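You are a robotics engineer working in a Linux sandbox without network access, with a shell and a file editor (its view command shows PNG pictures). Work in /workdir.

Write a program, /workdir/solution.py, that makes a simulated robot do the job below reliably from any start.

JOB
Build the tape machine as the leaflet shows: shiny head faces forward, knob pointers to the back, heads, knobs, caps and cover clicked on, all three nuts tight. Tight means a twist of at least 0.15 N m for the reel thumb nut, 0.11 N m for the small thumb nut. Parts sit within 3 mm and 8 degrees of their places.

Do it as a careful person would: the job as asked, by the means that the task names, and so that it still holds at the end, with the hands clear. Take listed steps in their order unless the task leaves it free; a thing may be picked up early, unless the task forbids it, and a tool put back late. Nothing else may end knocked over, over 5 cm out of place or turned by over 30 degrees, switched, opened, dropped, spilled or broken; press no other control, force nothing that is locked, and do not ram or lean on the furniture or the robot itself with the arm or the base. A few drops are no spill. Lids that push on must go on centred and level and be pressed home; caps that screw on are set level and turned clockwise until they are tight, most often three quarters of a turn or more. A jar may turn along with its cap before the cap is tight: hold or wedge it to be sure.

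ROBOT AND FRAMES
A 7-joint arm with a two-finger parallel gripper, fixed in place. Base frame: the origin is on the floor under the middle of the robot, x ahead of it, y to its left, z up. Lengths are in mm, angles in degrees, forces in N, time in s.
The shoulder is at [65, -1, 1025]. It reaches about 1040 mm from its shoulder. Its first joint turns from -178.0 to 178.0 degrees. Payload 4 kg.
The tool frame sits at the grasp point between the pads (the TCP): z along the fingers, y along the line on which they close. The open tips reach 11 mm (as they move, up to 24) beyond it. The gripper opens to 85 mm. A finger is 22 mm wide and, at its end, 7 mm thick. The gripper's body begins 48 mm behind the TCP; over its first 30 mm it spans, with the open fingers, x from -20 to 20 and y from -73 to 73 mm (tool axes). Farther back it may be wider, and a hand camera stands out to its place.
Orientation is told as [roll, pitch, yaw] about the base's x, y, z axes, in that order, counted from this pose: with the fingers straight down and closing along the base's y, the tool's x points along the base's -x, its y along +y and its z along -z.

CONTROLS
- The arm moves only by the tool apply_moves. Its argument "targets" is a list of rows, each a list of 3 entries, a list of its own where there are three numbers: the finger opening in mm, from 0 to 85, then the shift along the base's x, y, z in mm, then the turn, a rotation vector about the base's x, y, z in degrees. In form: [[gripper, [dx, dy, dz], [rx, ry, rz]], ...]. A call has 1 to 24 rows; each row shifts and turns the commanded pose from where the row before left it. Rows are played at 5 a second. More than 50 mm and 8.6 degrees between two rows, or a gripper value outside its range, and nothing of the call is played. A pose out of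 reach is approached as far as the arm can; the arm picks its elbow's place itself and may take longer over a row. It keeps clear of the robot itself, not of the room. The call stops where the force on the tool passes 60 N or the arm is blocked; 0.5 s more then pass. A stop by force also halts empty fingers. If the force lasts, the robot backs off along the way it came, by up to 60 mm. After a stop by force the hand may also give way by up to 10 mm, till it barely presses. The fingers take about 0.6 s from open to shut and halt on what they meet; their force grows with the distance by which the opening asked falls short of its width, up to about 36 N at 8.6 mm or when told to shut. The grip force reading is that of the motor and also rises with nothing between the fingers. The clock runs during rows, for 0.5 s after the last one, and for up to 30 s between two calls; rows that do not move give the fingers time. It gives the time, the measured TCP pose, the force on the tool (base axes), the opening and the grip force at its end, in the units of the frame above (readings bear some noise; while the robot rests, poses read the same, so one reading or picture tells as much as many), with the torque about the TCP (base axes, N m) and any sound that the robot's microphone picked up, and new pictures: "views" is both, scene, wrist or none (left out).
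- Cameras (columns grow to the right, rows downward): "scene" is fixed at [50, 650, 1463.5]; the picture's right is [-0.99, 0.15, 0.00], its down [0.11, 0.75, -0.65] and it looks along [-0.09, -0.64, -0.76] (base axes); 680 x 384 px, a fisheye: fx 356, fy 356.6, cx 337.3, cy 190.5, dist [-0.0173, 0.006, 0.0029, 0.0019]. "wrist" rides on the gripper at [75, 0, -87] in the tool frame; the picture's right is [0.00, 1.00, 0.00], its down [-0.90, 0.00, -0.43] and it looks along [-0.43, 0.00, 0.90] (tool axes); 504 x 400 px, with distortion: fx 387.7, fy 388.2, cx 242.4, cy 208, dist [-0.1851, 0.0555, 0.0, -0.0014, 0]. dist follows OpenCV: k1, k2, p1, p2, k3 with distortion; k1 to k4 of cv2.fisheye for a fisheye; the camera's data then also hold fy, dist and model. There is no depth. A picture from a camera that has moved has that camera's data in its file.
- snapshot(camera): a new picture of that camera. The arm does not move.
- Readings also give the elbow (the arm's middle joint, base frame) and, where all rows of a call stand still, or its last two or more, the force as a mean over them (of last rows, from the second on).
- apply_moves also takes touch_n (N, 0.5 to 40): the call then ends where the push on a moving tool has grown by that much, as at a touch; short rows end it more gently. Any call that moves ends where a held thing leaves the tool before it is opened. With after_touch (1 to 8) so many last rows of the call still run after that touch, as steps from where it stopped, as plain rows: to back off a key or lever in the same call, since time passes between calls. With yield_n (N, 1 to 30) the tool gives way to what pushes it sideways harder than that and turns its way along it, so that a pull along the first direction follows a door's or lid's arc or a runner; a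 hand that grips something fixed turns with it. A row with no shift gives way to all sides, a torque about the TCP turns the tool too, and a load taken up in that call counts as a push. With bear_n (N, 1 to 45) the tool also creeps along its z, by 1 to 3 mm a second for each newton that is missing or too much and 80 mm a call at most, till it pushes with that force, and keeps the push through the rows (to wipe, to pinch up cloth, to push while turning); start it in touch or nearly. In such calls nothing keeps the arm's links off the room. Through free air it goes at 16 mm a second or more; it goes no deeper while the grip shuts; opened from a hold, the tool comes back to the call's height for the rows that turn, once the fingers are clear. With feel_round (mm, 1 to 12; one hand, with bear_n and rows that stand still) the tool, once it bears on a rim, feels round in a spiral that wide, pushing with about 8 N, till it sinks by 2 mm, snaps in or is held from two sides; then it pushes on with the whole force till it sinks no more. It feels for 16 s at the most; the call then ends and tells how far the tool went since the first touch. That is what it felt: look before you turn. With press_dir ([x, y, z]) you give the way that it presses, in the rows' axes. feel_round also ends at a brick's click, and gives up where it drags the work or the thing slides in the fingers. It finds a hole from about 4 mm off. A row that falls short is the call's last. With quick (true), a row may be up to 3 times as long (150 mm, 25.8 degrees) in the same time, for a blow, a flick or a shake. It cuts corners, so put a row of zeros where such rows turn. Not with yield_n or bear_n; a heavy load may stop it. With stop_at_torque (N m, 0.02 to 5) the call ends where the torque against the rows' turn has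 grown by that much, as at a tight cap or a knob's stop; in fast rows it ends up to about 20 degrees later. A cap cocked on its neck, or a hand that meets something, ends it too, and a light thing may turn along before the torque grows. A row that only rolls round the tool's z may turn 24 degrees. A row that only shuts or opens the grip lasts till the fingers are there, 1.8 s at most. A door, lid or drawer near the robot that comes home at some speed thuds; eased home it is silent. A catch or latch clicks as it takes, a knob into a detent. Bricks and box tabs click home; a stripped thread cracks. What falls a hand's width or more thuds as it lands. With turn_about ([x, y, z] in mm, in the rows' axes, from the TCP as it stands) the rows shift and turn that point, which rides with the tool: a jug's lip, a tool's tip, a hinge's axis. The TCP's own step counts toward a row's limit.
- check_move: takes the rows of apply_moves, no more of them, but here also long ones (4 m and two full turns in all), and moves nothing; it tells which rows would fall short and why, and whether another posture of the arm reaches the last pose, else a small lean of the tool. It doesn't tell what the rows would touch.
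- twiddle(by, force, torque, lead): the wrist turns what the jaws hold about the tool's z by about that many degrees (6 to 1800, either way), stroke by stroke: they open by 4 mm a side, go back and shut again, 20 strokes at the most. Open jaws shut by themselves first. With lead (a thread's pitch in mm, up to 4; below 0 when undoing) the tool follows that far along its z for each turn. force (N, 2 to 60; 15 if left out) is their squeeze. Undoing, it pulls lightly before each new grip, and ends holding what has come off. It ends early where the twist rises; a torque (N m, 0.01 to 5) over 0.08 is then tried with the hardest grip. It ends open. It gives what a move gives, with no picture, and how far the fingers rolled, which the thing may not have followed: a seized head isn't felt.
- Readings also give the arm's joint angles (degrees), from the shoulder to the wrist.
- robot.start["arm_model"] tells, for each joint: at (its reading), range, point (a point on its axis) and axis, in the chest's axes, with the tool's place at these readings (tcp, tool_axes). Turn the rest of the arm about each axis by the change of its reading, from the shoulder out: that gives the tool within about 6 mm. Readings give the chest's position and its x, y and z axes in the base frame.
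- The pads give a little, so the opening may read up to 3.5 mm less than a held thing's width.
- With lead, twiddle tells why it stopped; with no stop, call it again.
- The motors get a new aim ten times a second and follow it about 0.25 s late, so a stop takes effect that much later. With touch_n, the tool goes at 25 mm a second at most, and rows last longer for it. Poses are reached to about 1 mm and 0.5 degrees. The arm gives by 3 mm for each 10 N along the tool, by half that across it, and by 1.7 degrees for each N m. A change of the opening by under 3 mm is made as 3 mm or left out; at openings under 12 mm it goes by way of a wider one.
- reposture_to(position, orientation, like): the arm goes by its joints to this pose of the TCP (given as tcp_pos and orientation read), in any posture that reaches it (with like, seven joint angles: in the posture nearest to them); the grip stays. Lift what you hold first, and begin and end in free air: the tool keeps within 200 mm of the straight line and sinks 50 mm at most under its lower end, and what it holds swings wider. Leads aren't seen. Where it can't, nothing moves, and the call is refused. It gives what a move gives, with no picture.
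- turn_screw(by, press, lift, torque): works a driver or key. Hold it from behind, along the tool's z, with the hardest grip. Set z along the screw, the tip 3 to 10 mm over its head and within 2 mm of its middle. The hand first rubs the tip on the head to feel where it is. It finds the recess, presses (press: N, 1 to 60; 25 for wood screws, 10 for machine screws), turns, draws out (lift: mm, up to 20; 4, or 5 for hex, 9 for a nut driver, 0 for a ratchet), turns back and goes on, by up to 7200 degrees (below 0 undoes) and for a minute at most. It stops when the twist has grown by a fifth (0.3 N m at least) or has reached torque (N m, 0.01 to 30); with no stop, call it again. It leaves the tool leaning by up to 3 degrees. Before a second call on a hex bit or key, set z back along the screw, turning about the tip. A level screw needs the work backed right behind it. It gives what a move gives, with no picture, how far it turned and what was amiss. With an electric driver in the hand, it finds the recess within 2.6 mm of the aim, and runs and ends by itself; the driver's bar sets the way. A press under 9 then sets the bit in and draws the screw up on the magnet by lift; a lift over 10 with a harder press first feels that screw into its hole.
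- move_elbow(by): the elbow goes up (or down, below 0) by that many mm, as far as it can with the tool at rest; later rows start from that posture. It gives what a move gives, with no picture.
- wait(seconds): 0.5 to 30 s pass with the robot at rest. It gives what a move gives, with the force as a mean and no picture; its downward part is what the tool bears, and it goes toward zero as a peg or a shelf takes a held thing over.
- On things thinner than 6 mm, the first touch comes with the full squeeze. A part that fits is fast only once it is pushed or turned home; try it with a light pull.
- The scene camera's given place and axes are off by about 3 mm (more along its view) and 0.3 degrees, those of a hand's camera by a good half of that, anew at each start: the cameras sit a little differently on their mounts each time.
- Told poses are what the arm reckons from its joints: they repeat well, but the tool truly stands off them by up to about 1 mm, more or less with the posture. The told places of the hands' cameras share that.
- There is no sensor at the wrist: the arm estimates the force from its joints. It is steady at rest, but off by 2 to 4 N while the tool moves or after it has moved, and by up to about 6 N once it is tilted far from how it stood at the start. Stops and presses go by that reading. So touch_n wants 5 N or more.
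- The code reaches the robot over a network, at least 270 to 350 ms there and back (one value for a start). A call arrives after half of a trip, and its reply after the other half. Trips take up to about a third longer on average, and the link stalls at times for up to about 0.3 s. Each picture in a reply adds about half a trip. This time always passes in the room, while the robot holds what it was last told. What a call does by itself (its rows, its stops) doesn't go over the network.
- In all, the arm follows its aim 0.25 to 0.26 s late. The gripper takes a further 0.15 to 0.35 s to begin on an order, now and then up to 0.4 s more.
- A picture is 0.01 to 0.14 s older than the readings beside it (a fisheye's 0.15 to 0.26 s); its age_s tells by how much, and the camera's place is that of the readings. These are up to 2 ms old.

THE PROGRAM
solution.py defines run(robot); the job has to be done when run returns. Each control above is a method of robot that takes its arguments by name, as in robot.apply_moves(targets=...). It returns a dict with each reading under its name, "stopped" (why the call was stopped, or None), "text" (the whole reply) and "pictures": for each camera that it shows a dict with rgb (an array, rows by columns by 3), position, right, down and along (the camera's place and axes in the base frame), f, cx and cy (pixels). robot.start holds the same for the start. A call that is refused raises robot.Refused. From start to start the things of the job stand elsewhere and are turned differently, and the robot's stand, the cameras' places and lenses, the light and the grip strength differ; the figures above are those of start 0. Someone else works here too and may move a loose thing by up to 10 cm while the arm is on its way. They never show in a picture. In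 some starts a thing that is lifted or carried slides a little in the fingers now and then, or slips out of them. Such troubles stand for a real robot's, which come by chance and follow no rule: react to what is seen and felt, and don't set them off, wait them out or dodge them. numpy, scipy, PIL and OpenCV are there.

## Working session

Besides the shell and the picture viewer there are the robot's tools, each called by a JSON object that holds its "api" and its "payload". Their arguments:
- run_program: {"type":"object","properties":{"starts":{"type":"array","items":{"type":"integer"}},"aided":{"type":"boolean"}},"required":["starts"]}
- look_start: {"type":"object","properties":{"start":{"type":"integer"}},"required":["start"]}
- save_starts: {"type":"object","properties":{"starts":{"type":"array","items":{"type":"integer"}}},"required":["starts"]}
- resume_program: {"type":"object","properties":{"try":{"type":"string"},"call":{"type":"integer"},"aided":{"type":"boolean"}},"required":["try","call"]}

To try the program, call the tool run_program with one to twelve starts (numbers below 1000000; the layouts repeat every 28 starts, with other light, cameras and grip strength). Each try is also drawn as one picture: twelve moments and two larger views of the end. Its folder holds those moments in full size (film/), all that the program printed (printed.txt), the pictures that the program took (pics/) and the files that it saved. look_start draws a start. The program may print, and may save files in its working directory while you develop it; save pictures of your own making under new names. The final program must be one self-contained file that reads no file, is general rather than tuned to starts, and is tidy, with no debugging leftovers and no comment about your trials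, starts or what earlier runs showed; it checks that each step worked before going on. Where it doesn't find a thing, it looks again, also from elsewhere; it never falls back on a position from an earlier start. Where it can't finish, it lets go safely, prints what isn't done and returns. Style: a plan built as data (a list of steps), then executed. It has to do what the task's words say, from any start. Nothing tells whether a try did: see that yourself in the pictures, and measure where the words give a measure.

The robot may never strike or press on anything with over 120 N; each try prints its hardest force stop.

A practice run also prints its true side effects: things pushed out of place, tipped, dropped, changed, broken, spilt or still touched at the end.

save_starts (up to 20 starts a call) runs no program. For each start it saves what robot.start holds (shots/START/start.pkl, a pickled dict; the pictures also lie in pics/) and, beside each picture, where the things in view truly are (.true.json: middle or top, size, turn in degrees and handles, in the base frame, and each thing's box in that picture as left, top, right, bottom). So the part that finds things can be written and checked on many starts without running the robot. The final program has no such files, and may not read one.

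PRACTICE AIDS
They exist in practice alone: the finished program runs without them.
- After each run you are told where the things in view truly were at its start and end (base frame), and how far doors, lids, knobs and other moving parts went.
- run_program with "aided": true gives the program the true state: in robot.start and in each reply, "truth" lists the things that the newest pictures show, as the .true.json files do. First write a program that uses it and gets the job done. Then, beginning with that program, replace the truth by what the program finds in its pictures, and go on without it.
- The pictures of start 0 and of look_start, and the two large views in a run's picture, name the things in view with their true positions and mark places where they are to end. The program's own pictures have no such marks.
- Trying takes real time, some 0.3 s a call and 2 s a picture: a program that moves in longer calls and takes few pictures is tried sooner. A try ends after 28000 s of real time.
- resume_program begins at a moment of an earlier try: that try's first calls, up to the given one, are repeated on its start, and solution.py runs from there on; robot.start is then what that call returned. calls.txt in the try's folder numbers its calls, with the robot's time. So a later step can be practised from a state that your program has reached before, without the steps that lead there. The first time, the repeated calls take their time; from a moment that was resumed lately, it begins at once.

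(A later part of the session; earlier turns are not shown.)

```bash
cd /workdir && ls src dev tools && wc -l src/*.py && cat mk.sh && cat src/10_head.py src/20_kit.py
```

```text
dev:
base.py
cal008.pkl
cal11.pkl
e1.py
e2.py
e3.py
e4.py
e5.py
e6.py
e7.py
e8.py
e9.py
hover.pkl
inhand.pkl
m11.npy
rec.py
state.pkl
stray.pkl

src:
10_head.py
20_kit.py
30_view.py
40_fallen.py
50_arm.py
60_bench.py
70_scout.py
80_build.py

tools:
cam.py
chk.py
dat.py
ed.py
geo1.py
geo2.py
geo3.py
ih.py
lay.py
ld.py
lg.py
mon.sh
mont.py
nt.sh
pk.py
prep.py
q.py
rp.py
sd.py
seg.sh
sp.py
st.py
stats.py
sv.py
t1.py
t2.py
v1.py
  213 src/10_head.py
  208 src/20_kit.py
  280 src/30_view.py
  120 src/40_fallen.py
  185 src/50_arm.py
  120 src/60_bench.py
  110 src/70_scout.py
  355 src/80_build.py
 1591 total
#!/bin/bash
# ./mk.sh [dev files...] : src + dev files -> solution.py
cd /workdir; cat src/*.py "$@" > solution.py; python3 -m py_compile solution.py
python3 /workdir/tools/chk.py
"""Builds the tape machine from its kit, in the order of the leaflet.

Lengths are in mm, angles in degrees, forces in N. A pose is a 4 x 4 matrix.
The hand's frame sits at the TCP: z points back along the fingers, y along the
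line on which they close, and the hand camera stands on its -x side.
The deck's frame sits in the middle of the chassis' top: x right, y to the back.
A part's frame sits in the middle of its foot.
"""
from copy import copy
from dataclasses import dataclass, field, replace
from functools import cached_property

import cv2
import numpy as np
from scipy.ndimage import gaussian_filter1d
from scipy.optimize import least_squares
from scipy.spatial import KDTree
from scipy.spatial.transform import Rotation


# ---------------------------------------------------------------- geometry

def pose(x=0.0, y=0.0, z=0.0, yaw=0.0, pitch=0.0, roll=0.0):
    matrix = np.eye(4)
    matrix[:3, :3] = Rotation.from_euler("xyz", [roll, pitch, yaw], degrees=True).as_matrix()
    matrix[:3, 3] = x, y, z
    return matrix


def place_of(frame):
    return frame[:3, 3]


def yaw_of(frame):
    return np.degrees(np.arctan2(-frame[0, 1], frame[1, 1]))


def tilt_of(frame):
    return np.degrees(np.arccos(np.clip(frame[2, 2], -1, 1)))


def inverse(frame):
    return np.linalg.inv(frame)


def carry(frame, points):
    """Takes points given in a frame into that frame's parent."""
    return np.asarray(points, float) @ frame[:3, :3].T + frame[:3, 3]


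def raised(frame, height):
    return pose(z=height) @ frame


def wrap(angle):
    return (angle + 180.0) % 360.0 - 180.0


def length(vectors):
    return np.linalg.norm(vectors, axis=-1)


def gap(a, b):
    """The level distance between two poses."""
    return length(a[:2, 3] - b[:2, 3])


def turn_between(a, b):
    return Rotation.from_matrix(b[:3, :3] @ a[:3, :3].T).as_rotvec(degrees=True)


def grid(*axes):
    return np.stack(np.meshgrid(*axes, indexing="ij"), -1).reshape(-1, len(axes)).astype(float)


def span(half, step):
    count = int(round(half / step))
    return np.arange(-count, count + 1) * step


# An outline has a row for each of its points: the place, the outward normal,
# and how the colour inside differs from that outside.
ANY = (0.0, 0.0, 0.0)
LIGHTER = (0.58, 0.58, 0.58)
DARKER = (-0.58, -0.58, -0.58)
YELLOWER = (0.56, 0.24, -0.8)
BLUER = (-0.7, 0.0, 0.7)


def circle(radius, z, tint=ANY, x=0.0, y=0.0, count=36):
    angle = np.arange(count) * 2 * np.pi / count
    normal = np.c_[np.cos(angle), np.sin(angle), np.zeros(count)]
    return np.c_[normal * radius + (x, y, z), normal, np.tile(tint, (count, 1))]


def rectangle(left, right, front, back, z, tint=ANY, step=1.5):
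    corners = np.array([(left, front, z), (right, front, z), (right, back, z), (left, back, z)], float)
    sides = []
    for a, b in zip(corners, np.roll(corners, -1, 0)):
        count = max(1, int(length(b - a) / step) - 1)
        points = np.linspace(a, b, count + 2)[1:-1]
        normal = np.cross(b - a, (0, 0, 1)) / length(b - a)
        sides.append(np.c_[points, np.tile([*normal, *tint], (count, 1))])
    return np.vstack(sides)


# A tone is the logarithm of red over green, of blue over green and of the brightness, each less that
# of the bench's top close by. A paint is its tone, its tone with a sheen on it, and how far they may be off.
BARE = ((0, 0, -0.6), (0, 0, 0.1), (0.07, 0.08, 0.4))
BLACK = ((0.22, 0.1, -0.8), (0.19, 0.15, -0.25), (0.11, 0.14, 0.35))
HOLE = ((0.3, -0.5, -1.8), (0.25, 0, -0.4), (0.4, 0.7, 0.5))
STEEL = ((0.23, 0.07, 0.2), (0.17, 0.14, 0.85), (0.1, 0.12, 0.35))
WHITE = ((0.23, 0.09, 0.75), (0.14, 0.17, 1.0), (0.13, 0.12, 0.35))
CREAM = ((0.24, 0.03, 0.55), (0.2, 0.09, 0.9), (0.09, 0.12, 0.35))
BRASS = ((0.44, -0.62, -0.15), (0.38, -0.5, 0.55), (0.1, 0.2, 0.4))
DULL_BRASS = ((0.34, -0.3, -0.3), (0.42, -0.55, 0.3), (0.13, 0.25, 0.45))
YELLOW = ((0.4, -1.1, 0.2), (0.35, -0.55, 0.5), (0.1, 0.22, 0.45))
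ORANGE = ((0.73, -0.6, 0.1), (0.6, -0.25, 0.42), (0.12, 0.18, 0.45))
RED = ((1.2, 0.0, -0.15), (0.8, 0.07, 0.25), (0.22, 0.2, 0.45))
DEEP_RED = ((1.5, -0.27, -0.6), (0.8, 0.05, 0.1), (0.3, 0.25, 0.45))
GREEN = ((-0.15, -0.18, -0.05), (-0.11, -0.13, 0.15), (0.07, 0.08, 0.4))
BLUE = ((-0.3, 0.74, -0.05), (-0.07, 0.52, 0.35), (0.16, 0.18, 0.5))
SLATE = ((0.05, 0.23, 0.1), (0.05, 0.22, 0.7), (0.08, 0.08, 0.4))
WOOD = ((0.56, -0.23, -0.1), (0.45, -0.1, 0.3), (0.15, 0.15, 0.5))
DIAL = ((0.25, -0.12, 0.55), (0.24, -0.08, 0.95), (0.12, 0.15, 0.4))


@dataclass
class Look:
    """How a thing looks from above, at a height over its foot."""
    height: float
    step: float     # the grain at which it is sought
    face: tuple     # a paint and the points that show it
    rim: np.ndarray    # points just beyond it, where its ground shows
    marks: tuple = ()  # more paints with their points

    def patches(self, ground):
        """Each paint with its points, and the share of the score that is left if it is not there."""
        return [(*self.face, 0.0), (ground, self.rim, 0.05)] + [(*mark, 0.3) for mark in self.marks]


def rings(*radii):
    return np.vstack([circle(radius, 0, count=24)[:, :2] for radius in radii])


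def border(x, y):
    return rectangle(-x, x, -y, y, 0, step=4.0)[:, :2]


def patch(half_x, half_y, step, x=0.0, y=0.0):
    return grid(span(half_x, step), span(half_y, step)) + (x, y)


def spaced(start, end, step):
    count = max(1, round(length(np.atleast_1d(end - start)) / step))
    return np.linspace(start, end, 2 * count + 1)[1::2]


def prism(corners, low, high, step):
    """A prism's ridges. Each row has a place, a tangent, the normals of the faces that meet there, and a tint."""
    ends = np.roll(corners, -1, 0)
    tangents = np.c_[(ends - corners) / length(ends - corners)[:, None], np.zeros(len(ends))]
    normals = np.cross(tangents, (0, 0, 1))
    rows = []
    for start, end, tangent, normal, before in zip(corners, ends, tangents, normals, np.roll(normals, 1, 0)):
        rows += [(*point, z, *tangent, *normal, 0, 0, up, *ANY)
                 for point in spaced(start, end, step) for z, up in ((low, -1), (high, 1))]
        rows += [(*start, z, 0, 0, 1, *normal, *before, *ANY) for z in spaced(low, high, step)]
    return np.array(rows)


def drawn(outline, normal):
    """An outline on a flat face, as ridges that have only the one normal."""
    return np.c_[outline[:, :3], np.cross(normal, outline[:, 3:6]),
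                 np.tile((*normal, 0, 0, 0), (len(outline), 1)), outline[:, 6:]]


def spots(points, z, up):
    """Points on a level face, each with that face's normal."""
    return np.c_[points, np.tile((z, 0, 0, up), (len(points), 1))]


@dataclass
class Solid:
    """How a thing looks from any side."""
    ridges: np.ndarray
    skin: list       # paints with the spots that show them
    details: list    # the same for what tells its sides apart, each with a weight; below 0 for a paint that is absent


def solid(corners, heights, paints, inside, top=(), bottom=(), details=()):
    """A prism with paints on its top, wall and bottom, seen at the points inside, and with outlines on its ends."""
    low, high = heights
    ridges = prism(corners, low, high, 3.0 if np.abs(corners).max() < 20 else 6.0)
    wall = ridges[ridges[:, 11] == -1]
    wall = np.c_[wall[:, :2], low + (high - low) * np.resize((0.3, 0.7, 0.5), len(wall)), wall[:, 6:9]]
    marks = [drawn(outline, (0, 0, up)) for outlines, up in ((top, 1), (bottom, -1)) for outline in outlines]
    return Solid(np.vstack([ridges] + marks), list(zip(paints, (spots(inside, high, 1), wall, spots(inside, low, -1)))),
                 list(details))


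def disc(radius, count=20):
    return circle(radius, 0, count=count)[:, :2]


def bore(radius, z, x=0.0):
    return circle(radius, z, DARKER, x, count=12)


def hole(z, up):
    return HOLE, spots(disc(1, 4), z, up), 1


# ---------------------------------------------------------------- the kit

BENCH_Z = 740.0
DECK_Z = BENCH_Z + 58.0


@dataclass(eq=False)
class Kind:
    name: str
    count: int
    size: tuple            # along its x, y and z
    look: Look
    outline: np.ndarray    # the edges that show from above
    skirt: np.ndarray      # its lower edges, which show from their own side
    solid: Solid
    fit: str               # "loose", "click" or "screw"
    catch: float = 2.5     # no higher than this over its seat, it has found its post
    symmetry: int = 0      # the turn after which it is the same again; 0 if round
    flats: tuple = ()      # the turns of the hand that grip it; any if empty
    hub: tuple = ()        # width and foot height of what is gripped, if not the whole part
    torque: float = 0.0
    middle: float = 0.0    # how far along y its middle lies from its bore
    either_way: bool = False    # whether it is the same upside down

    @property
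    def height(self):
        return self.size[2]

    @property
    def radius(self):
        return max(self.size[:2]) / 2

    @property
    def centre(self):
        return np.array([0, self.middle, self.height / 2])

    @property
    def wall(self):
        """The height of what the fingers can grip."""
        return self.height - (self.hub[1] if self.hub else 0.0)

    @cached_property
    def body(self):
        """Points all over the part."""
        return np.vstack([self.solid.ridges[:, :3], self.solid.skin[0][1][:, :3]])

    def width(self, turn=0.0):
        """What the fingers span when the hand is turned so against the part."""
        if self.hub:
            return self.hub[0]
        return self.size[1] if abs(np.cos(np.radians(turn))) > 0.7 else self.size[0]

    def hold(self, turn, lean=0.0, roll=0.0):
        """The hand's pose in the part's frame when it grips it, turned, leaned and rolled so."""
        foot, wall, width = self.height - self.wall, self.wall, self.width(turn)
        sine, cosine = np.sin(np.radians(lean)), np.cos(np.radians(lean))
        corner = 11 * cosine - min(11 * cosine, 0.25 * wall * cosine / max(abs(sine), 1e-6))
        tips = max(4.0 if self.fit == "screw" else 2.0, 1 + (width / 2 + 11) * abs(np.sin(np.radians(roll))))
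        return (pose(0, self.middle, foot + tips + 11 * abs(sine), turn)
                @ pose(x=-np.sign(lean) * corner, pitch=lean, roll=roll) @ pose(z=tip_depth(width)))

    def edges(self, frame, eye):
        """The edges that show from a place when the part has a pose."""
        sight = carry(inverse(frame), eye) - self.skirt[:, :3]
        return np.vstack([self.outline, self.skirt[(sight * self.skirt[:, 3:6]).sum(1) > 0.2 * length(sight)]])


def head(name, paint):
    arc = circle(1, 0, count=24)[15:22]
    arc[:, :3], arc[:, 3:5] = arc[:, :3] * (8.9, 5.1, 0) + (0, -6.9, 19.5), arc[:, 3:5] * (0.7, 1)
    look = Look(20, 1.5, (paint, patch(6, 4, 2)), rings(16), [(STEEL, patch(4, 0, 2, y=-9.3))])
    outline = np.vstack([rectangle(-8.8, 8.8, -6.8, 6.8, 20.0), arc])
    skirt = rectangle(-8.8, 8.8, -6.8, 6.8, 0, step=1.0)
    corners = np.array([(9, -7), (9, 7), (-9, 7), (-9, -7), (-6.5, -10.4), (-2.4, -11.8), (2.4, -11.8), (6.5, -10.4)])
    front = np.array([(x, x * x / 24 - 12, z, x / 10, -0.85, 0) for x, z in grid((-6, 0, 6), (8, 12, 16))])
    shape = solid(corners, (0, 20), [paint] * 3, patch(6, 4, 4)[[0, 2, 5, 9, 12, 14]],
                  [rectangle(-9, 9, -7, 7, 20, step=2.5)[:6]], [rectangle(-4.2, 4.2, -1.6, 1.6, 0, DARKER, 1.2)],
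                  [(STEEL, spots(look.marks[0][1], 20, 1), 1), hole(0, -1), (paint, front, -1)])
    shape.skin[1] = paint, shape.skin[1][1][shape.skin[1][1][:, 1] > -7]
    seams = [(9 * side, -7, z, 0, 0, 1, side, 0, 0, 0, 0, 0, *ANY) for side, z in grid((-1, 1), (6, 9, 12, 15, 18))]
    seams += [(x, x * x / 24 - 12, 4, 1, 0, 0, 0, -1, 0, 0, 0, 0, *ANY) for x in (-5, -2, 2, 5)]
    shape.ridges = np.vstack([shape.ridges, seams])
    return Kind(name, 1, (18, 19, 20), look, outline, skirt[skirt[:, 4] >= 0], shape, "click", 7.1, 360,
                (0, 90, 180, 270), middle=-2.5)


def knob(name, paint):
    look = Look(18, 1.5, (paint, rings(5, 7.5)), rings(15), [(WHITE, patch(0, 3, 1.5, y=5.5))])
    pointer = rectangle(-1.3, 1.3, 0, 10.6, 18.4, LIGHTER, 1.0)
    shape = solid(disc(10.8), (0, 18), [paint] * 3, disc(7, 10), [pointer[::2]], [bore(3, 0)],
                  [(WHITE, spots(look.marks[0][1], 18, 1), 1), hole(0, -1)])
    return Kind(name, 1, (22, 22, 18), look, np.vstack([circle(10.0, 18.0), pointer]), circle(11, 0), shape,
                "click", 6.0, 360)


def reel(name, paint):
    look = Look(12.4, 3.0, (paint, rings(42, 46)), rings(57), [(BLACK, rings(8))])
    outline = np.vstack([circle(50.2, 12.4, count=60), circle(14.6, 24.0, count=24)])
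    shape = solid(disc(50, 36), (0, 12.4), [paint] * 3, np.vstack([disc(22, 12), disc(33, 16), disc(44, 20)]),
                  [circle(14.8, 24, count=16)], [bore(4.2, 0)], [(BLACK, spots(disc(9, 8), 24, 1), 1)])
    return Kind(name, 1, (100, 100, 24), look, outline, circle(50, 0), shape, "loose", hub=(30, 14))


def ring(name, count, width, height, paint, torque=0.0):
    """A roller or, with a torque, a nut; a nut has a collar under it."""
    radius = width / 2
    look = Look(height, 1.5, (paint, rings(6, radius - 2.5)), rings(radius + 4), [(HOLE, rings(1))])
    outline = np.vstack([circle(radius, height), circle(3.25, height, DARKER, count=20)])
    collar = [circle(0.66 * radius, 0, count=16)] if torque else []
    shape = solid(disc(radius), (3 if torque else 0, height), [paint] * 3, disc(radius - 3, 10),
                  [bore(3.2, height)], [bore(3.2, 0)] + collar, [hole(height, 1), hole(0, -1)])
    kind = Kind(name, count, (width, width, height), look, outline, circle(radius, 3 if torque else 2), shape, "loose")
    return replace(kind, fit="screw", catch=8.4, torque=torque) if torque else replace(kind, either_way=True)


ERASE_HEAD = head("erase head", BLACK)
RECORD_HEAD = head("record head", RED)
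PLAY_HEAD = head("playback head", YELLOW)
SPEED_KNOB = knob("speed knob", ORANGE)
LEVEL_KNOB = knob("level knob", GREEN)
GUIDE_ROLLER = ring("guide roller", 2, 23.0, 18, WHITE)
PINCH_ROLLER = Kind(
    "rubber pinch roller", 1, (28, 28, 18),
    Look(18, 1.5, (BLACK, rings(9.5, 12)), rings(18), [(DULL_BRASS, rings(5.5))]),
    np.vstack([circle(13.8, 17.7), circle(6.5, 18.3, LIGHTER, count=24), circle(4.3, 18.3, DARKER, count=20)]),
    circle(13.8, 0),
    solid(disc(14), (0, 18), [BLACK] * 3, disc(10.5, 10), *([circle(6.5, z, LIGHTER, count=12)] for z in (18, 0)),
          [(DULL_BRASS, spots(disc(5.5, 8), z, up), 1) for z, up in ((18, 1), (0, -1))]),
    "loose", either_way=True)
SMALL_NUT = ring("small thumb nut", 1, 22.2, 13, STEEL, torque=0.11)
CAP = Kind(
    "roller cap", 2, (18, 18, 12), Look(12, 1.5, (BLUE, rings(3, 6)), rings(13)), circle(7.9, 12), circle(9, 0),
    solid(disc(9), (0, 12), [BLUE] * 3, disc(6, 10), [], [bore(3, 0)],
          [(BLUE, spots(disc(1, 4), 12, 1), 1), hole(0, -1)]),
    "click", 4.5)
COVER = Kind(
    "head cover", 1, (142, 28, 10), Look(10, 3.0, (CREAM, border(68, 10)), border(78, 21)),
    np.vstack([rectangle(-71, 71, -14, 14, 10, LIGHTER, 4.0)]
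              + [circle(3.3, 10, DARKER, x, count=16) for x in (-62, 62)]),
    rectangle(-71, 71, -14, 14, 0, step=4.0),
    solid(np.array([(71.0, -14), (71, 14), (-71, 14), (-71, -14)]), (0, 10), [CREAM] * 3, grid(span(63, 14), (-9, 9)),
          [bore(3.3, 10, -62), bore(3.3, 10, 62), rectangle(-53, 53, -3.4, 3.4, 10, step=6.0)],
          [bore(3.3, 0, -62), bore(3.3, 0, 62)]),
    "click", 4.5, 180, (0, 180))
PLATTER = Kind(
    "reel platter", 2, (56, 56, 10), Look(10, 2.0, (BLACK, rings(10, 17, 23)), rings(33)),
    np.vstack([circle(26.3, 9.6, DARKER, count=48), circle(4.2, 9.6, count=16)]), circle(27.6, 0),
    solid(disc(28, 28), (0, 9), [BLACK, STEEL, STEEL], np.vstack([disc(12, 6), disc(22, 12)]),
          [circle(4.2, 10, count=12), circle(26.2, 10, DARKER, count=28)], [bore(4.2, 0)]),
    "loose")
FULL_REEL = reel("full reel", DEEP_RED)
EMPTY_REEL = reel("empty reel", STEEL)
REEL_NUT = ring("reel thumb nut", 2, 26.4, 15, BRASS, torque=0.15)
TWINS = {GUIDE_ROLLER: SMALL_NUT, SMALL_NUT: GUIDE_ROLLER}     # these differ in little but their height


@dataclass(eq=False)
class Step:
    panel: int       # the number of its picture in the leaflet
    kind: Kind
    seat: tuple      # where the part's foot ends, in the deck's frame
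    entry: float     # the height of the tip of the post that it goes on

    @property
    def rise(self):
        return self.entry - self.seat[2]

    def __str__(self):
        side = "" if self.kind.count == 1 else "left " if self.seat[0] < 0 else "right "
        return f"step {self.panel}, {side}{self.kind.name}"


PLAN = [
    Step(2, ERASE_HEAD, (-34, -51, 0), 8.5),
    Step(2, RECORD_HEAD, (0, -51, 0), 8.5),
    Step(2, PLAY_HEAD, (34, -51, 0), 8.5),
    Step(3, SPEED_KNOB, (-118, -88, 1.5), 12.5),
    Step(3, LEVEL_KNOB, (-70, -88, 1.5), 12.5),
    Step(4, GUIDE_ROLLER, (-118, -35, 2), 29),
    Step(4, GUIDE_ROLLER, (118, -35, 2), 29),
    Step(4, PINCH_ROLLER, (94, -81, 2), 30),
    Step(5, SMALL_NUT, (94, -81, 20), 30),
    Step(5, CAP, (-118, -35, 21), 29),
    Step(5, CAP, (118, -35, 21), 29),
    Step(6, COVER, (0, -52, 24), 32),
    Step(7, PLATTER, (-75, 45, 2), 46),
    Step(7, PLATTER, (75, 45, 2), 46),
    Step(8, FULL_REEL, (-75, 45, 12), 46),
    Step(8, EMPTY_REEL, (75, 45, 12), 46),
    Step(9, REEL_NUT, (-75, 45, 36), 46),
    Step(9, REEL_NUT, (75, 45, 36), 46),
]
KINDS = list(dict.fromkeys(step.kind for step in PLAN))

# What stands on the bare deck: x, y, radius and height.
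POSTS = [(-75, 45, 4, 46), (75, 45, 4, 46), (-118, -35, 3, 29), (118, -35, 3, 29), (94, -81, 4, 30),
         (94, -61, 3, 22), (-62, -52, 5, 32), (62, -52, 5, 32), (-118, -88, 3, 12.5), (-70, -88, 3, 12.5),
         (-34, -52, 4, 8.5), (0, -52, 4, 8.5), (34, -52, 4, 8.5)]
WASHERS = [(-75, 45, 7.9), (75, 45, 7.9), (-118, -35, 6.9), (118, -35, 6.9), (94, -81, 6.9)]
DECK_OUTLINE = np.vstack(
    [rectangle(-149.2, 149.2, -109.6, 109.6, 0, LIGHTER, 10.0),
     rectangle(-72.1, 72.1, -68.1, -35.9, 0, DARKER, 5.0),
     rectangle(-21.1, 37.1, -101.1, -78.9, 0, LIGHTER, 3.0)]
    + [circle(radius, 1.7, YELLOWER, x, y, 16) for x, y, radius in WASHERS])
DECK_LOOK = Look(0, 5.0, (SLATE, np.vstack([border(140, 100), border(100, 60)])), border(178, 128),
                 [(WOOD, grid([-156, 156], span(100, 10))), (DIAL, patch(24, 6, 6, 8, -90))])
```

```bash
cd /workdir && cat src/30_view.py src/40_fallen.py
```

```text
# ---------------------------------------------------------------- pictures

def tip_depth(opening):
    """How far the finger tips reach beyond the TCP; they swing on links."""
    return 24.0 - 0.92 * (57.15 - np.sqrt(57.15 ** 2 - (opening / 2 - 4.9) ** 2))


def finger_boxes(opening):
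    """Both fingers as boxes in the hand's frame, each a pair of opposite corners."""
    y, z = opening / 2, -tip_depth(opening)
    left = np.array([[(-11, y, z), (11, y + 7.5, z + 14)],
                     [(-11, y, z + 14), (11, y + 15, z + 38)],
                     [(-19, y, z + 38), (19, y + 34, z + 56)],
                     [(-20, y, z + 56), (20, min(y + 50, 73), z + 80)]])
    return np.sort(np.vstack([left, left * (1, -1, 1)]), axis=1)


def sample(image, pixels):
    """The image's values at any array of pixel places; zero outside of it."""
    flat = pixels.reshape(-1, 2).astype(np.float32)
    rows = np.resize(flat, (-(-len(flat) // 1024), 1024, 2))
    values = cv2.remap(image, rows, None, cv2.INTER_LINEAR)
    return values.reshape(rows.size // 2, -1)[:len(flat)].reshape(pixels.shape[:-1] + image.shape[2:])


def tones(rgb):
    logs = np.log(rgb + 4)
    return np.stack([logs[..., 0] - logs[..., 1], logs[..., 2] - logs[..., 1], logs.mean(-1)], -1)


def likeness(tone, paint):
    plain, sheen, spread = np.float32(paint)
    offset, way = (tone - plain) / spread, (sheen - plain) / spread
    offset -= np.clip(offset @ way / (way @ way), 0, 1)[..., None] * way
    return 1 / (1 + 0.25 * (offset * offset).sum(-1) ** 2)


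def bench_tone(views):
    """The tone of the green bench top in today's light."""
    seen = np.vstack([tones(view.rgb)[view.clear > 0] for view in views])[::7]
    tone = np.array([-0.12, -0.31, 4.1])
    for reach in (0.17, 0.12, 0.08, 0.06):
        near = seen[length(seen[:, :2] - tone[:2]) < reach]
        tone = np.median(near, 0) if len(near) > 200 else tone
    return tone


class View:
    """A picture of the hand camera.

    `lens` is shared by all views and corrects the camera's told data: its place (3),
    its axes (3), its focal length, its centre (2) and its distortion.
    """

    def __init__(self, reply, lens):
        self.told = reply["pictures"]["wrist"]
        self.lens = lens
        self.hand = pose(*reply["tcp_pos"], *reply["orientation"][::-1])
        u, _, v = np.linalg.svd([self.told[axis] for axis in ("right", "down", "along")])
        self.axes = u @ v
        self.rgb = cv2.GaussianBlur(np.asarray(self.told["rgb"], np.float32), (0, 0), 0.7)
        self.tone = None
        self.clear = np.zeros(self.rgb.shape[:2], np.float32)
        self.clear[4:-4, 4:-4] = 1
        fingers = [grid(*np.linspace(low - 1, high + 1, 4).T) for low, high in finger_boxes(reply["gripper_width"])]
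        self.clear = self.without(carry(self.hand, points) for points in fingers).clear

    def without(self, bodies):
        """The view less what lies behind some convex bodies, each given by its points."""
        view = copy(self)
        view.clear = self.clear.copy()
        for points in bodies:
            pixels = self.project(points)
            pixels = pixels[pixels[:, 0] > -999]
            if len(pixels) > 2:
                cv2.fillConvexPoly(view.clear, cv2.convexHull(pixels.round().astype(np.int32)), 0)
        return view

    def balance(self, bench):
        """Takes the light's colour and its shadows out of the picture's tones."""
        tone = tones(self.rgb) - np.float32(bench)
        weight = ((length(tone[..., :2]) < 0.1) * self.clear)[..., None]
        ground = np.zeros(3, np.float32)
        for blur in (61, 15):
            ground = ((cv2.blur(cv2.blur(tone * weight, (blur, blur)), (blur, blur)) + 0.02 * ground)
                      / (cv2.blur(cv2.blur(weight, (blur, blur)), (blur, blur))[..., None] + 0.02))
        self.tone = tone - ground * np.float32([0.5, 0.5, 1])
        return self

    def footprint(self, level):
        """The middle of what the picture shows at a level, and about how far that reaches."""
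        distance = (self.eye[2] - level) / max(-self.axes[2, 2], 0.5)
        return (self.eye + distance * self.axes[2])[:2], 0.95 * distance

    @property
    def eye(self):
        return self.told["position"] + self.lens[:3] @ self.axes

    def project(self, points, lens=None):
        lens, told = self.lens if lens is None else lens, self.told
        axes = cv2.Rodrigues(np.radians(lens[3:6]))[0] @ self.axes
        local = (points - (told["position"] + lens[:3] @ self.axes)) @ axes.T
        depth = np.maximum(local[..., 2], 1e-3)
        x, y = local[..., 0] / depth, local[..., 1] / depth
        r2 = x * x + y * y
        k1, k2, p1, p2, k3 = told["dist"]
        bend = 1 + r2 * (k1 + lens[9] / 100 + r2 * (k2 + r2 * k3))
        zoom = 1 + lens[6] / 100
        pixels = np.stack([
            (x * bend + 2 * p1 * x * y + p2 * (r2 + 2 * x * x)) * told["f"] * zoom + told["cx"] + lens[7],
            (y * bend + 2 * p2 * x * y + p1 * (r2 + 2 * y * y)) * told["fy"] * zoom + told["cy"] + lens[8]], -1)
        pixels[r2 > 2.5] = -1000
        return pixels

    def shows(self, points):
        return sample(self.clear, self.project(points)) > 0.99

    def trace(self, outline, frame, lens=None):
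        """The outline's pixels and its outward normals in the picture."""
        pixels = self.project(carry(frame, outline[:, :3]), lens)
        along = self.project(carry(frame, outline[:, :3] + 0.1 * np.cross((0, 0, 1), outline[:, 3:6])), lens) - pixels
        normals = np.c_[-along[:, 1], along[:, 0]]
        return pixels, normals / (length(normals)[:, None] + 1e-9)

    def edges(self, outline, frame, reach, lens=None):
        """The edges within `reach` pixels of an outline: which points have one, where, and its normal."""
        pixels, normals = self.trace(outline, frame, lens)
        offsets = span(reach + 0.5, 0.1)
        across = pixels[:, None] + offsets[:, None] * normals[:, None]
        fall = -10 * gaussian_filter1d(sample(self.rgb, across), 5, axis=1, order=1, mode="nearest")
        strength = contrast(fall, outline[:, None, 6:])
        best = strength.argmax(1)
        found = ((strength.max(1) > 4) & (np.abs(offsets[best]) < reach)
                 & (sample(self.clear, across).min(1) > 0.99))
        return found, across[np.arange(len(best)), best][found], normals[found]

    def strength(self, pixels, across, tints):
        """How clear an edge (0 to 1) runs through each of some pixels, square to a step across it."""
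        along = across[:, ::-1] * (1, -1)
        inside, outside = sample(self.rgb, pixels - across), sample(self.rgb, pixels + across)
        clutter = length(sample(self.rgb, pixels - along) - sample(self.rgb, pixels + along))
        strength = np.maximum(contrast(inside - outside, tints) - clutter, 0)
        return strength / (strength + 6 + 0.04 * length(inside + outside))

    def match(self, outline, frame, shifts, blur=1.0):
        """For each level shift of an outline, how well edges lie along it (0 to 1)."""
        _, normals = self.trace(outline, frame)
        pixels = self.project(carry(frame, outline[:, :3]) + np.c_[shifts, np.zeros(len(shifts))][:, None])
        shown = sample(self.clear, pixels) > 0.99
        strength = self.strength(pixels, normals * blur, outline[:, 6:])
        return (strength * shown).sum(1) / np.maximum(shown.sum(1), 0.6 * len(outline))

    def search(self, outline, frame, reach, step, turns=(0.0,)):
        """The best match of an outline near a pose, and its score."""
        shifts = grid(span(reach, step), span(reach, step))
        blur = max(1.0, 0.7 * step * self.told["f"] / length(self.eye - place_of(frame)))
        scores = np.array([self.match(outline, frame @ pose(yaw=turn), shifts, blur) for turn in turns])
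        turn, shift = np.unravel_index(scores.argmax(), scores.shape)
        return pose(*shifts[shift]) @ frame @ pose(yaw=turns[turn]), scores.max()

    def score(self, outline, frame):
        return self.match(outline, frame, np.zeros((1, 2)))[0]


def contrast(difference, tint):
    return np.where(tint.any(-1), (difference * tint).sum(-1), length(difference))


def misfit(view, points, edges, lens=None):
    """How far points lie off their edges, with stray edges counting little."""
    found, pixels, normals = edges
    error = ((view.project(points[found], lens) - pixels) * normals).sum(1) / 0.4
    return np.sign(error) * np.sqrt(np.log1p(error * error))


def refine(views, outline, frame, spread, reaches=(3.0, 2.0, 1.5)):
    """Draws an outline on to the edges in some views.

    `spread` tells how far each argument of pose() may be off; at zero it is held.
    """
    spread = np.array(spread, float)
    change = np.zeros(len(spread))
    for reach in reaches:
        edges = [view.edges(outline, frame @ pose(*change * spread), reach) for view in views]

        def errors(trial):
            points = carry(frame @ pose(*trial * spread), outline[:, :3])
            return np.concatenate([misfit(view, points, e) for view, e in zip(views, edges)] + [trial])

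        change = least_squares(errors, change, max_nfev=15).x
    return frame @ pose(*change * spread)


def calibrate(views, deck, lens):
    """Fits the lens (in place) and the deck's pose to views of the deck from all round."""
    lens_spread = np.array([2, 2, 2, 0.2, 0.2, 0.2, 1, 1.5, 1.5, 0.5])
    arm_spread = np.array([0.2, 0.2, 0.2, 0.03, 0.03, 0.03])

    def unpack(values):
        lenses = [values[4:14] + np.r_[slack * arm_spread, np.zeros(4)] for slack in values[14:].reshape(-1, 6)]
        return deck @ pose(*values[:4]), lenses

    values = np.r_[np.zeros(4), lens, np.zeros(6 * len(views))]
    for reach in (7.0, 4.0, 2.5, 1.5):
        frame, lenses = unpack(values)
        edges = [view.edges(DECK_OUTLINE, frame, reach, own) for view, own in zip(views, lenses)]

        def errors(trial):
            frame, lenses = unpack(trial)
            points = carry(frame, DECK_OUTLINE[:, :3])
            priors = [[(frame[2, 3] - DECK_Z) / 0.3], trial[4:14] / lens_spread, trial[14:]]
            return np.concatenate([misfit(view, points, e, own) for view, e, own in zip(views, edges, lenses)]
                                  + priors)

        values = least_squares(errors, values, max_nfev=10).x
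    lens[:] = values[4:14]
    return unpack(values)[0]


def paint_maps(views, paints, places):
    """For each paint, how well any of the views shows it at some places."""
    maps = np.zeros((len(paints), *places.shape[:-1]), np.float32)
    for view in views:
        pixels = view.project(places)
        tone, shown = sample(view.tone, pixels), sample(view.clear, pixels)
        maps = np.maximum(maps, [likeness(tone, paint) * shown for paint in paints])
    return maps


def scan(views, look, level, middle, reach, turns=(0.0,), ground=BARE, least=0.2):
    """The poses within reach of a middle where the views show a look, each with its score, best first."""
    patches = look.patches(ground)
    margin = int(max(length(points).max() for _, points, _ in patches) / look.step) + 1
    axis = span(reach + margin * look.step, look.step)
    places = grid(axis + middle[0], axis + middle[1], [level + look.height]).reshape(len(axis), len(axis), 3)
    maps = paint_maps(views, [paint for paint, _, _ in patches], places)
    scores = np.ones((len(turns), *maps.shape[1:]), np.float32)
    for score, turn in zip(scores, turns):
        for shown, (_, points, floor) in zip(maps, patches):
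            kernel = np.zeros((2 * margin + 1,) * 2, np.float32)
            cells = np.round(points @ pose(yaw=turn)[:2, :2].T / look.step).astype(int) + margin
            np.add.at(kernel, tuple(cells.T), 1 / len(points))
            score *= floor + (1 - floor) * cv2.filter2D(shown, -1, kernel, borderType=cv2.BORDER_CONSTANT)
    best = scores.max(0)
    peaks = np.argwhere((best > least) & (best == cv2.dilate(best, np.ones((margin | 1,) * 2))))
    found = [(pose(*places[i, j, :2], level, turns[scores[:, i, j].argmax()]), best[i, j]) for i, j in peaks]
    return sorted(found, key=lambda each: -each[1])


def resemblance(view, look, frame, ground=BARE):
    """How well a view shows a look at a pose."""
    score = 1.0
    for paint, points, floor in look.patches(ground):
        places = carry(frame, np.c_[points, np.full(len(points), look.height)])
        score *= floor + (1 - floor) * paint_maps([view], [paint], places).mean()
    return score


def sharpen(view, kind, frame, turn=8.0):
    """A part's exact pose near a rough one, and how well its edges fit there."""
    if turn > 8 and kind.symmetry:
        frame, _ = view.search(kind.outline, frame, 6, 1.2, span(turn, 8))
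    turns = span(min(8, 150 / kind.radius), 40 / kind.radius) if kind.symmetry else (0.0,)
    frame, _ = view.search(kind.outline, frame, 4 if kind.symmetry else 6, 0.8, turns)
    frame = refine([view], kind.outline, frame, (2, 2, 0, 5 * bool(kind.symmetry)), (2.0, 1.5))
    return frame, view.score(kind.outline, frame)


def spot(view, kind, level, ground=BARE):
    """The parts of a kind that stand at a level in a view: each one's pose and score."""
    look, oblong = kind.look, kind.symmetry == 180
    rough = scan([view], replace(look, marks=()) if kind.symmetry else look, level, *view.footprint(level),
                 np.arange(0, 180, 5.0) if oblong else (0.0,), ground)
    for frame, _ in rough[:kind.count + 3]:
        frame, edges = sharpen(view, kind, frame, 8 if oblong else 180)
        paint = resemblance(view, look, frame, ground)
        if edges > 0.42 and paint > 0.15:
            yield frame, np.sqrt(paint) * edges ** 2




# ---------------------------------------------------------------- parts that lie any way up

TUNE = dict(mark=1, inner=0.15, outer=0.3, skin=1.0, detail=0.3, air=0.05)
QUARTER_TURNS = Rotation.create_group("O")


class Likeness:
    """Scores many poses of a part at once against one view, by its ridges and its paints."""

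    def __init__(self, view, shape):
        def shown(paint):
            return (likeness(view.tone, (*paint[:2], np.multiply(paint[2], (1.25, 1.25, 2)))) - 0.5) * view.clear

        self.view, self.ridges = view, shape.ridges
        self.skin = [(shown(paint), points) for paint, points in shape.skin]
        self.details = [(shown(paint) * weight, points) for paint, points, weight in shape.details]

    def facing(self, frames, places, normals):
        """For each pose and place, the cosine between its normal and the way to the camera."""
        eyes = np.einsum("hji,hj->hi", frames[:, :3, :3], self.view.eye - frames[:, :3, 3])
        return (eyes @ normals.T - (places * normals).sum(1)) / length(eyes)[:, None]

    def pixels(self, frames, places):
        return self.view.project(np.einsum("nij,nj->ni", frames[:, :3, :3], places) + frames[:, :3, 3])

    def of_ridges(self, frames, blur):
        view = self.view
        places, tangents, first, second, tints = np.split(self.ridges, 5, axis=1)
        a, b = self.facing(frames, places, first), self.facing(frames, places, second)
        inner = (a > 0) & (b > 0) & ((first * second).sum(1) < 0.5)
        which, row = np.nonzero(np.where(second.any(1), ((a > 0) != (b > 0)) | inner, a > 0.25))
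        pixels = self.pixels(frames[which], places[row])
        along = self.pixels(frames[which], places[row] + 0.1 * tangents[row]) - pixels
        weight = np.minimum(10 * length(along) * length(view.eye - frames[which, :3, 3]) / view.told["f"], 1)
        weight *= sample(view.clear, pixels) * np.where(tints[row].any(1), TUNE['mark'], 1)
        strength = view.strength(pixels, along[:, ::-1] * (-blur, blur) / (length(along)[:, None] + 1e-9), tints[row])
        evidence = (strength - np.where(inner[which, row], TUNE['inner'], TUNE['outer'])) * weight
        return 2.5 * np.bincount(which, evidence, len(frames)) / (second[:, 2] != 0).sum()

    def of_paints(self, frames, patches):
        """How well some paints show, and how much of them faces the camera."""
        total, weight = np.zeros((2, len(frames)))
        for shown, points in patches:
            cosines = self.facing(frames, points[:, :3], points[:, 3:])
            which, row = np.nonzero(cosines > 0.15)
            if len(which):
                share = cosines[which, row] / len(points)
                seen = sample(shown, self.pixels(frames[which], points[row, :3]))
                total += np.bincount(which, share * seen, len(frames))
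                weight += np.bincount(which, share, len(frames))
        return total, weight

    def of(self, frames, blur):
        skin, weight = self.of_paints(frames, self.skin)
        return (self.of_ridges(frames, blur) + TUNE['skin'] * skin / (weight + 1e-3)
                + TUNE['detail'] * self.of_paints(frames, self.details)[0])


def lying(views, kind, near, floor, effort=1.0):
    """The pose of a part that lies any way up near a point, on a floor or over it, and its score."""
    chance = np.random.default_rng(0)
    judges = [Likeness(view, kind.solid) for view in views]
    scale = np.mean([view.told["f"] / length(view.eye - near) for view in views])
    spread = 3 + kind.radius / 6

    def judge(turns, centres, blur):
        """The poses, their centres and their scores; resting on the floor counts for a little."""
        frames = np.tile(np.eye(4), (len(centres), 1, 1))
        frames[:, :3, :3] = turns.as_matrix()
        lowest = floor - (frames[:, 2, :3] @ (kind.body[::3] - kind.centre).T).min(1)
        centres = np.c_[centres[:, :2], np.maximum(centres[:, 2], lowest)]
        frames[:, :3, 3] = centres - frames[:, :3, :3] @ kind.centre
        scores = np.mean([each.of(frames, max(1.0, blur * scale)) for each in judges], 0)
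        return frames, centres, scores - TUNE['air'] * np.minimum(centres[:, 2] - lowest, 3) / 3

    def climb(turns, centres, stride):
        """Lets each guess wander uphill in ever smaller steps, and drops the worst on the way."""
        for step in np.geomspace(stride, 0.2, 13):
            brood = max(16, int(800 * effort) // len(centres))
            parent = np.repeat(np.arange(len(centres)), brood)
            size = step * chance.uniform(0.2, 1, (len(parent), 1)) * (np.arange(len(parent)) % brood > 0)[:, None]
            spin = chance.normal(0, 1.3 / kind.radius, (len(parent), 3))
            spin[chance.random(len(parent)) < 0.3, :2] = 0
            turns = Rotation.from_rotvec(size * spin) * turns[parent]
            frames, centres, scores = judge(
                turns, centres[parent] + size * chance.normal(0, 0.8, (len(parent), 3)), 1.2 * step)
            best = scores.reshape(-1, brood).argmax(1) + np.arange(0, len(parent), brood)
            best = best[np.argsort(-scores[best])][:max(3, int(0.8 * len(best)))]
            turns, centres = turns[best], centres[best]
        return scores[best[0]], frames[best[0]], turns, centres

    count = int(3000 * effort)
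    askew = chance.random(count) < 0.4
    angles = np.c_[90 * chance.integers(0, 4, (count, 2)), chance.uniform(0, 360, count)]
    angles[askew, :2] += chance.normal(0, 25, (askew.sum(), 2))
    turns = Rotation.from_euler("zyz", angles, degrees=True)
    centres = near + chance.normal(0, spread, (count, 3))
    centres[~askew, 2] = floor
    _, centres, scores = judge(turns, centres, 0.8 * spread)
    best = np.argsort(-scores)[:int(60 * effort)]
    result = climb(turns[best], centres[best], 0.6 * spread)
    for _ in range(int(2 * effort)):
        turns, centres = result[2:]
        turned = Rotation.concatenate([turns[0] * QUARTER_TURNS, turns[1] * QUARTER_TURNS])
        result = max(result, climb(turned, np.repeat(centres[:2], 24, 0), 1.5), key=lambda each: each[0])
    return result[1], result[0]


def blotches(views, kind, level, middle, reach):
    """The places at a level where the views agree on a part's colours, each with its score."""
    axis = span(reach, 3.0)
    places = grid(axis + middle[0], axis + middle[1], [level]).reshape(len(axis), len(axis), 3)
    paints = list(dict.fromkeys(paint for paint, _ in kind.solid.skin))
    colour = sum(paint_maps([view], paints, places).max(0) for view in views)
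    colour = (colour / np.maximum(sum(view.shows(places) for view in views), 1)) ** 2
    score = cv2.GaussianBlur(colour, (0, 0), kind.radius / 7) - cv2.GaussianBlur(colour, (0, 0), kind.radius / 2.5)
    peaks = (score > 0.03) & (score == cv2.dilate(score, np.ones((int(kind.radius / 1.5) | 1,) * 2)))
    return list(zip(places[peaks], score[peaks]))
```

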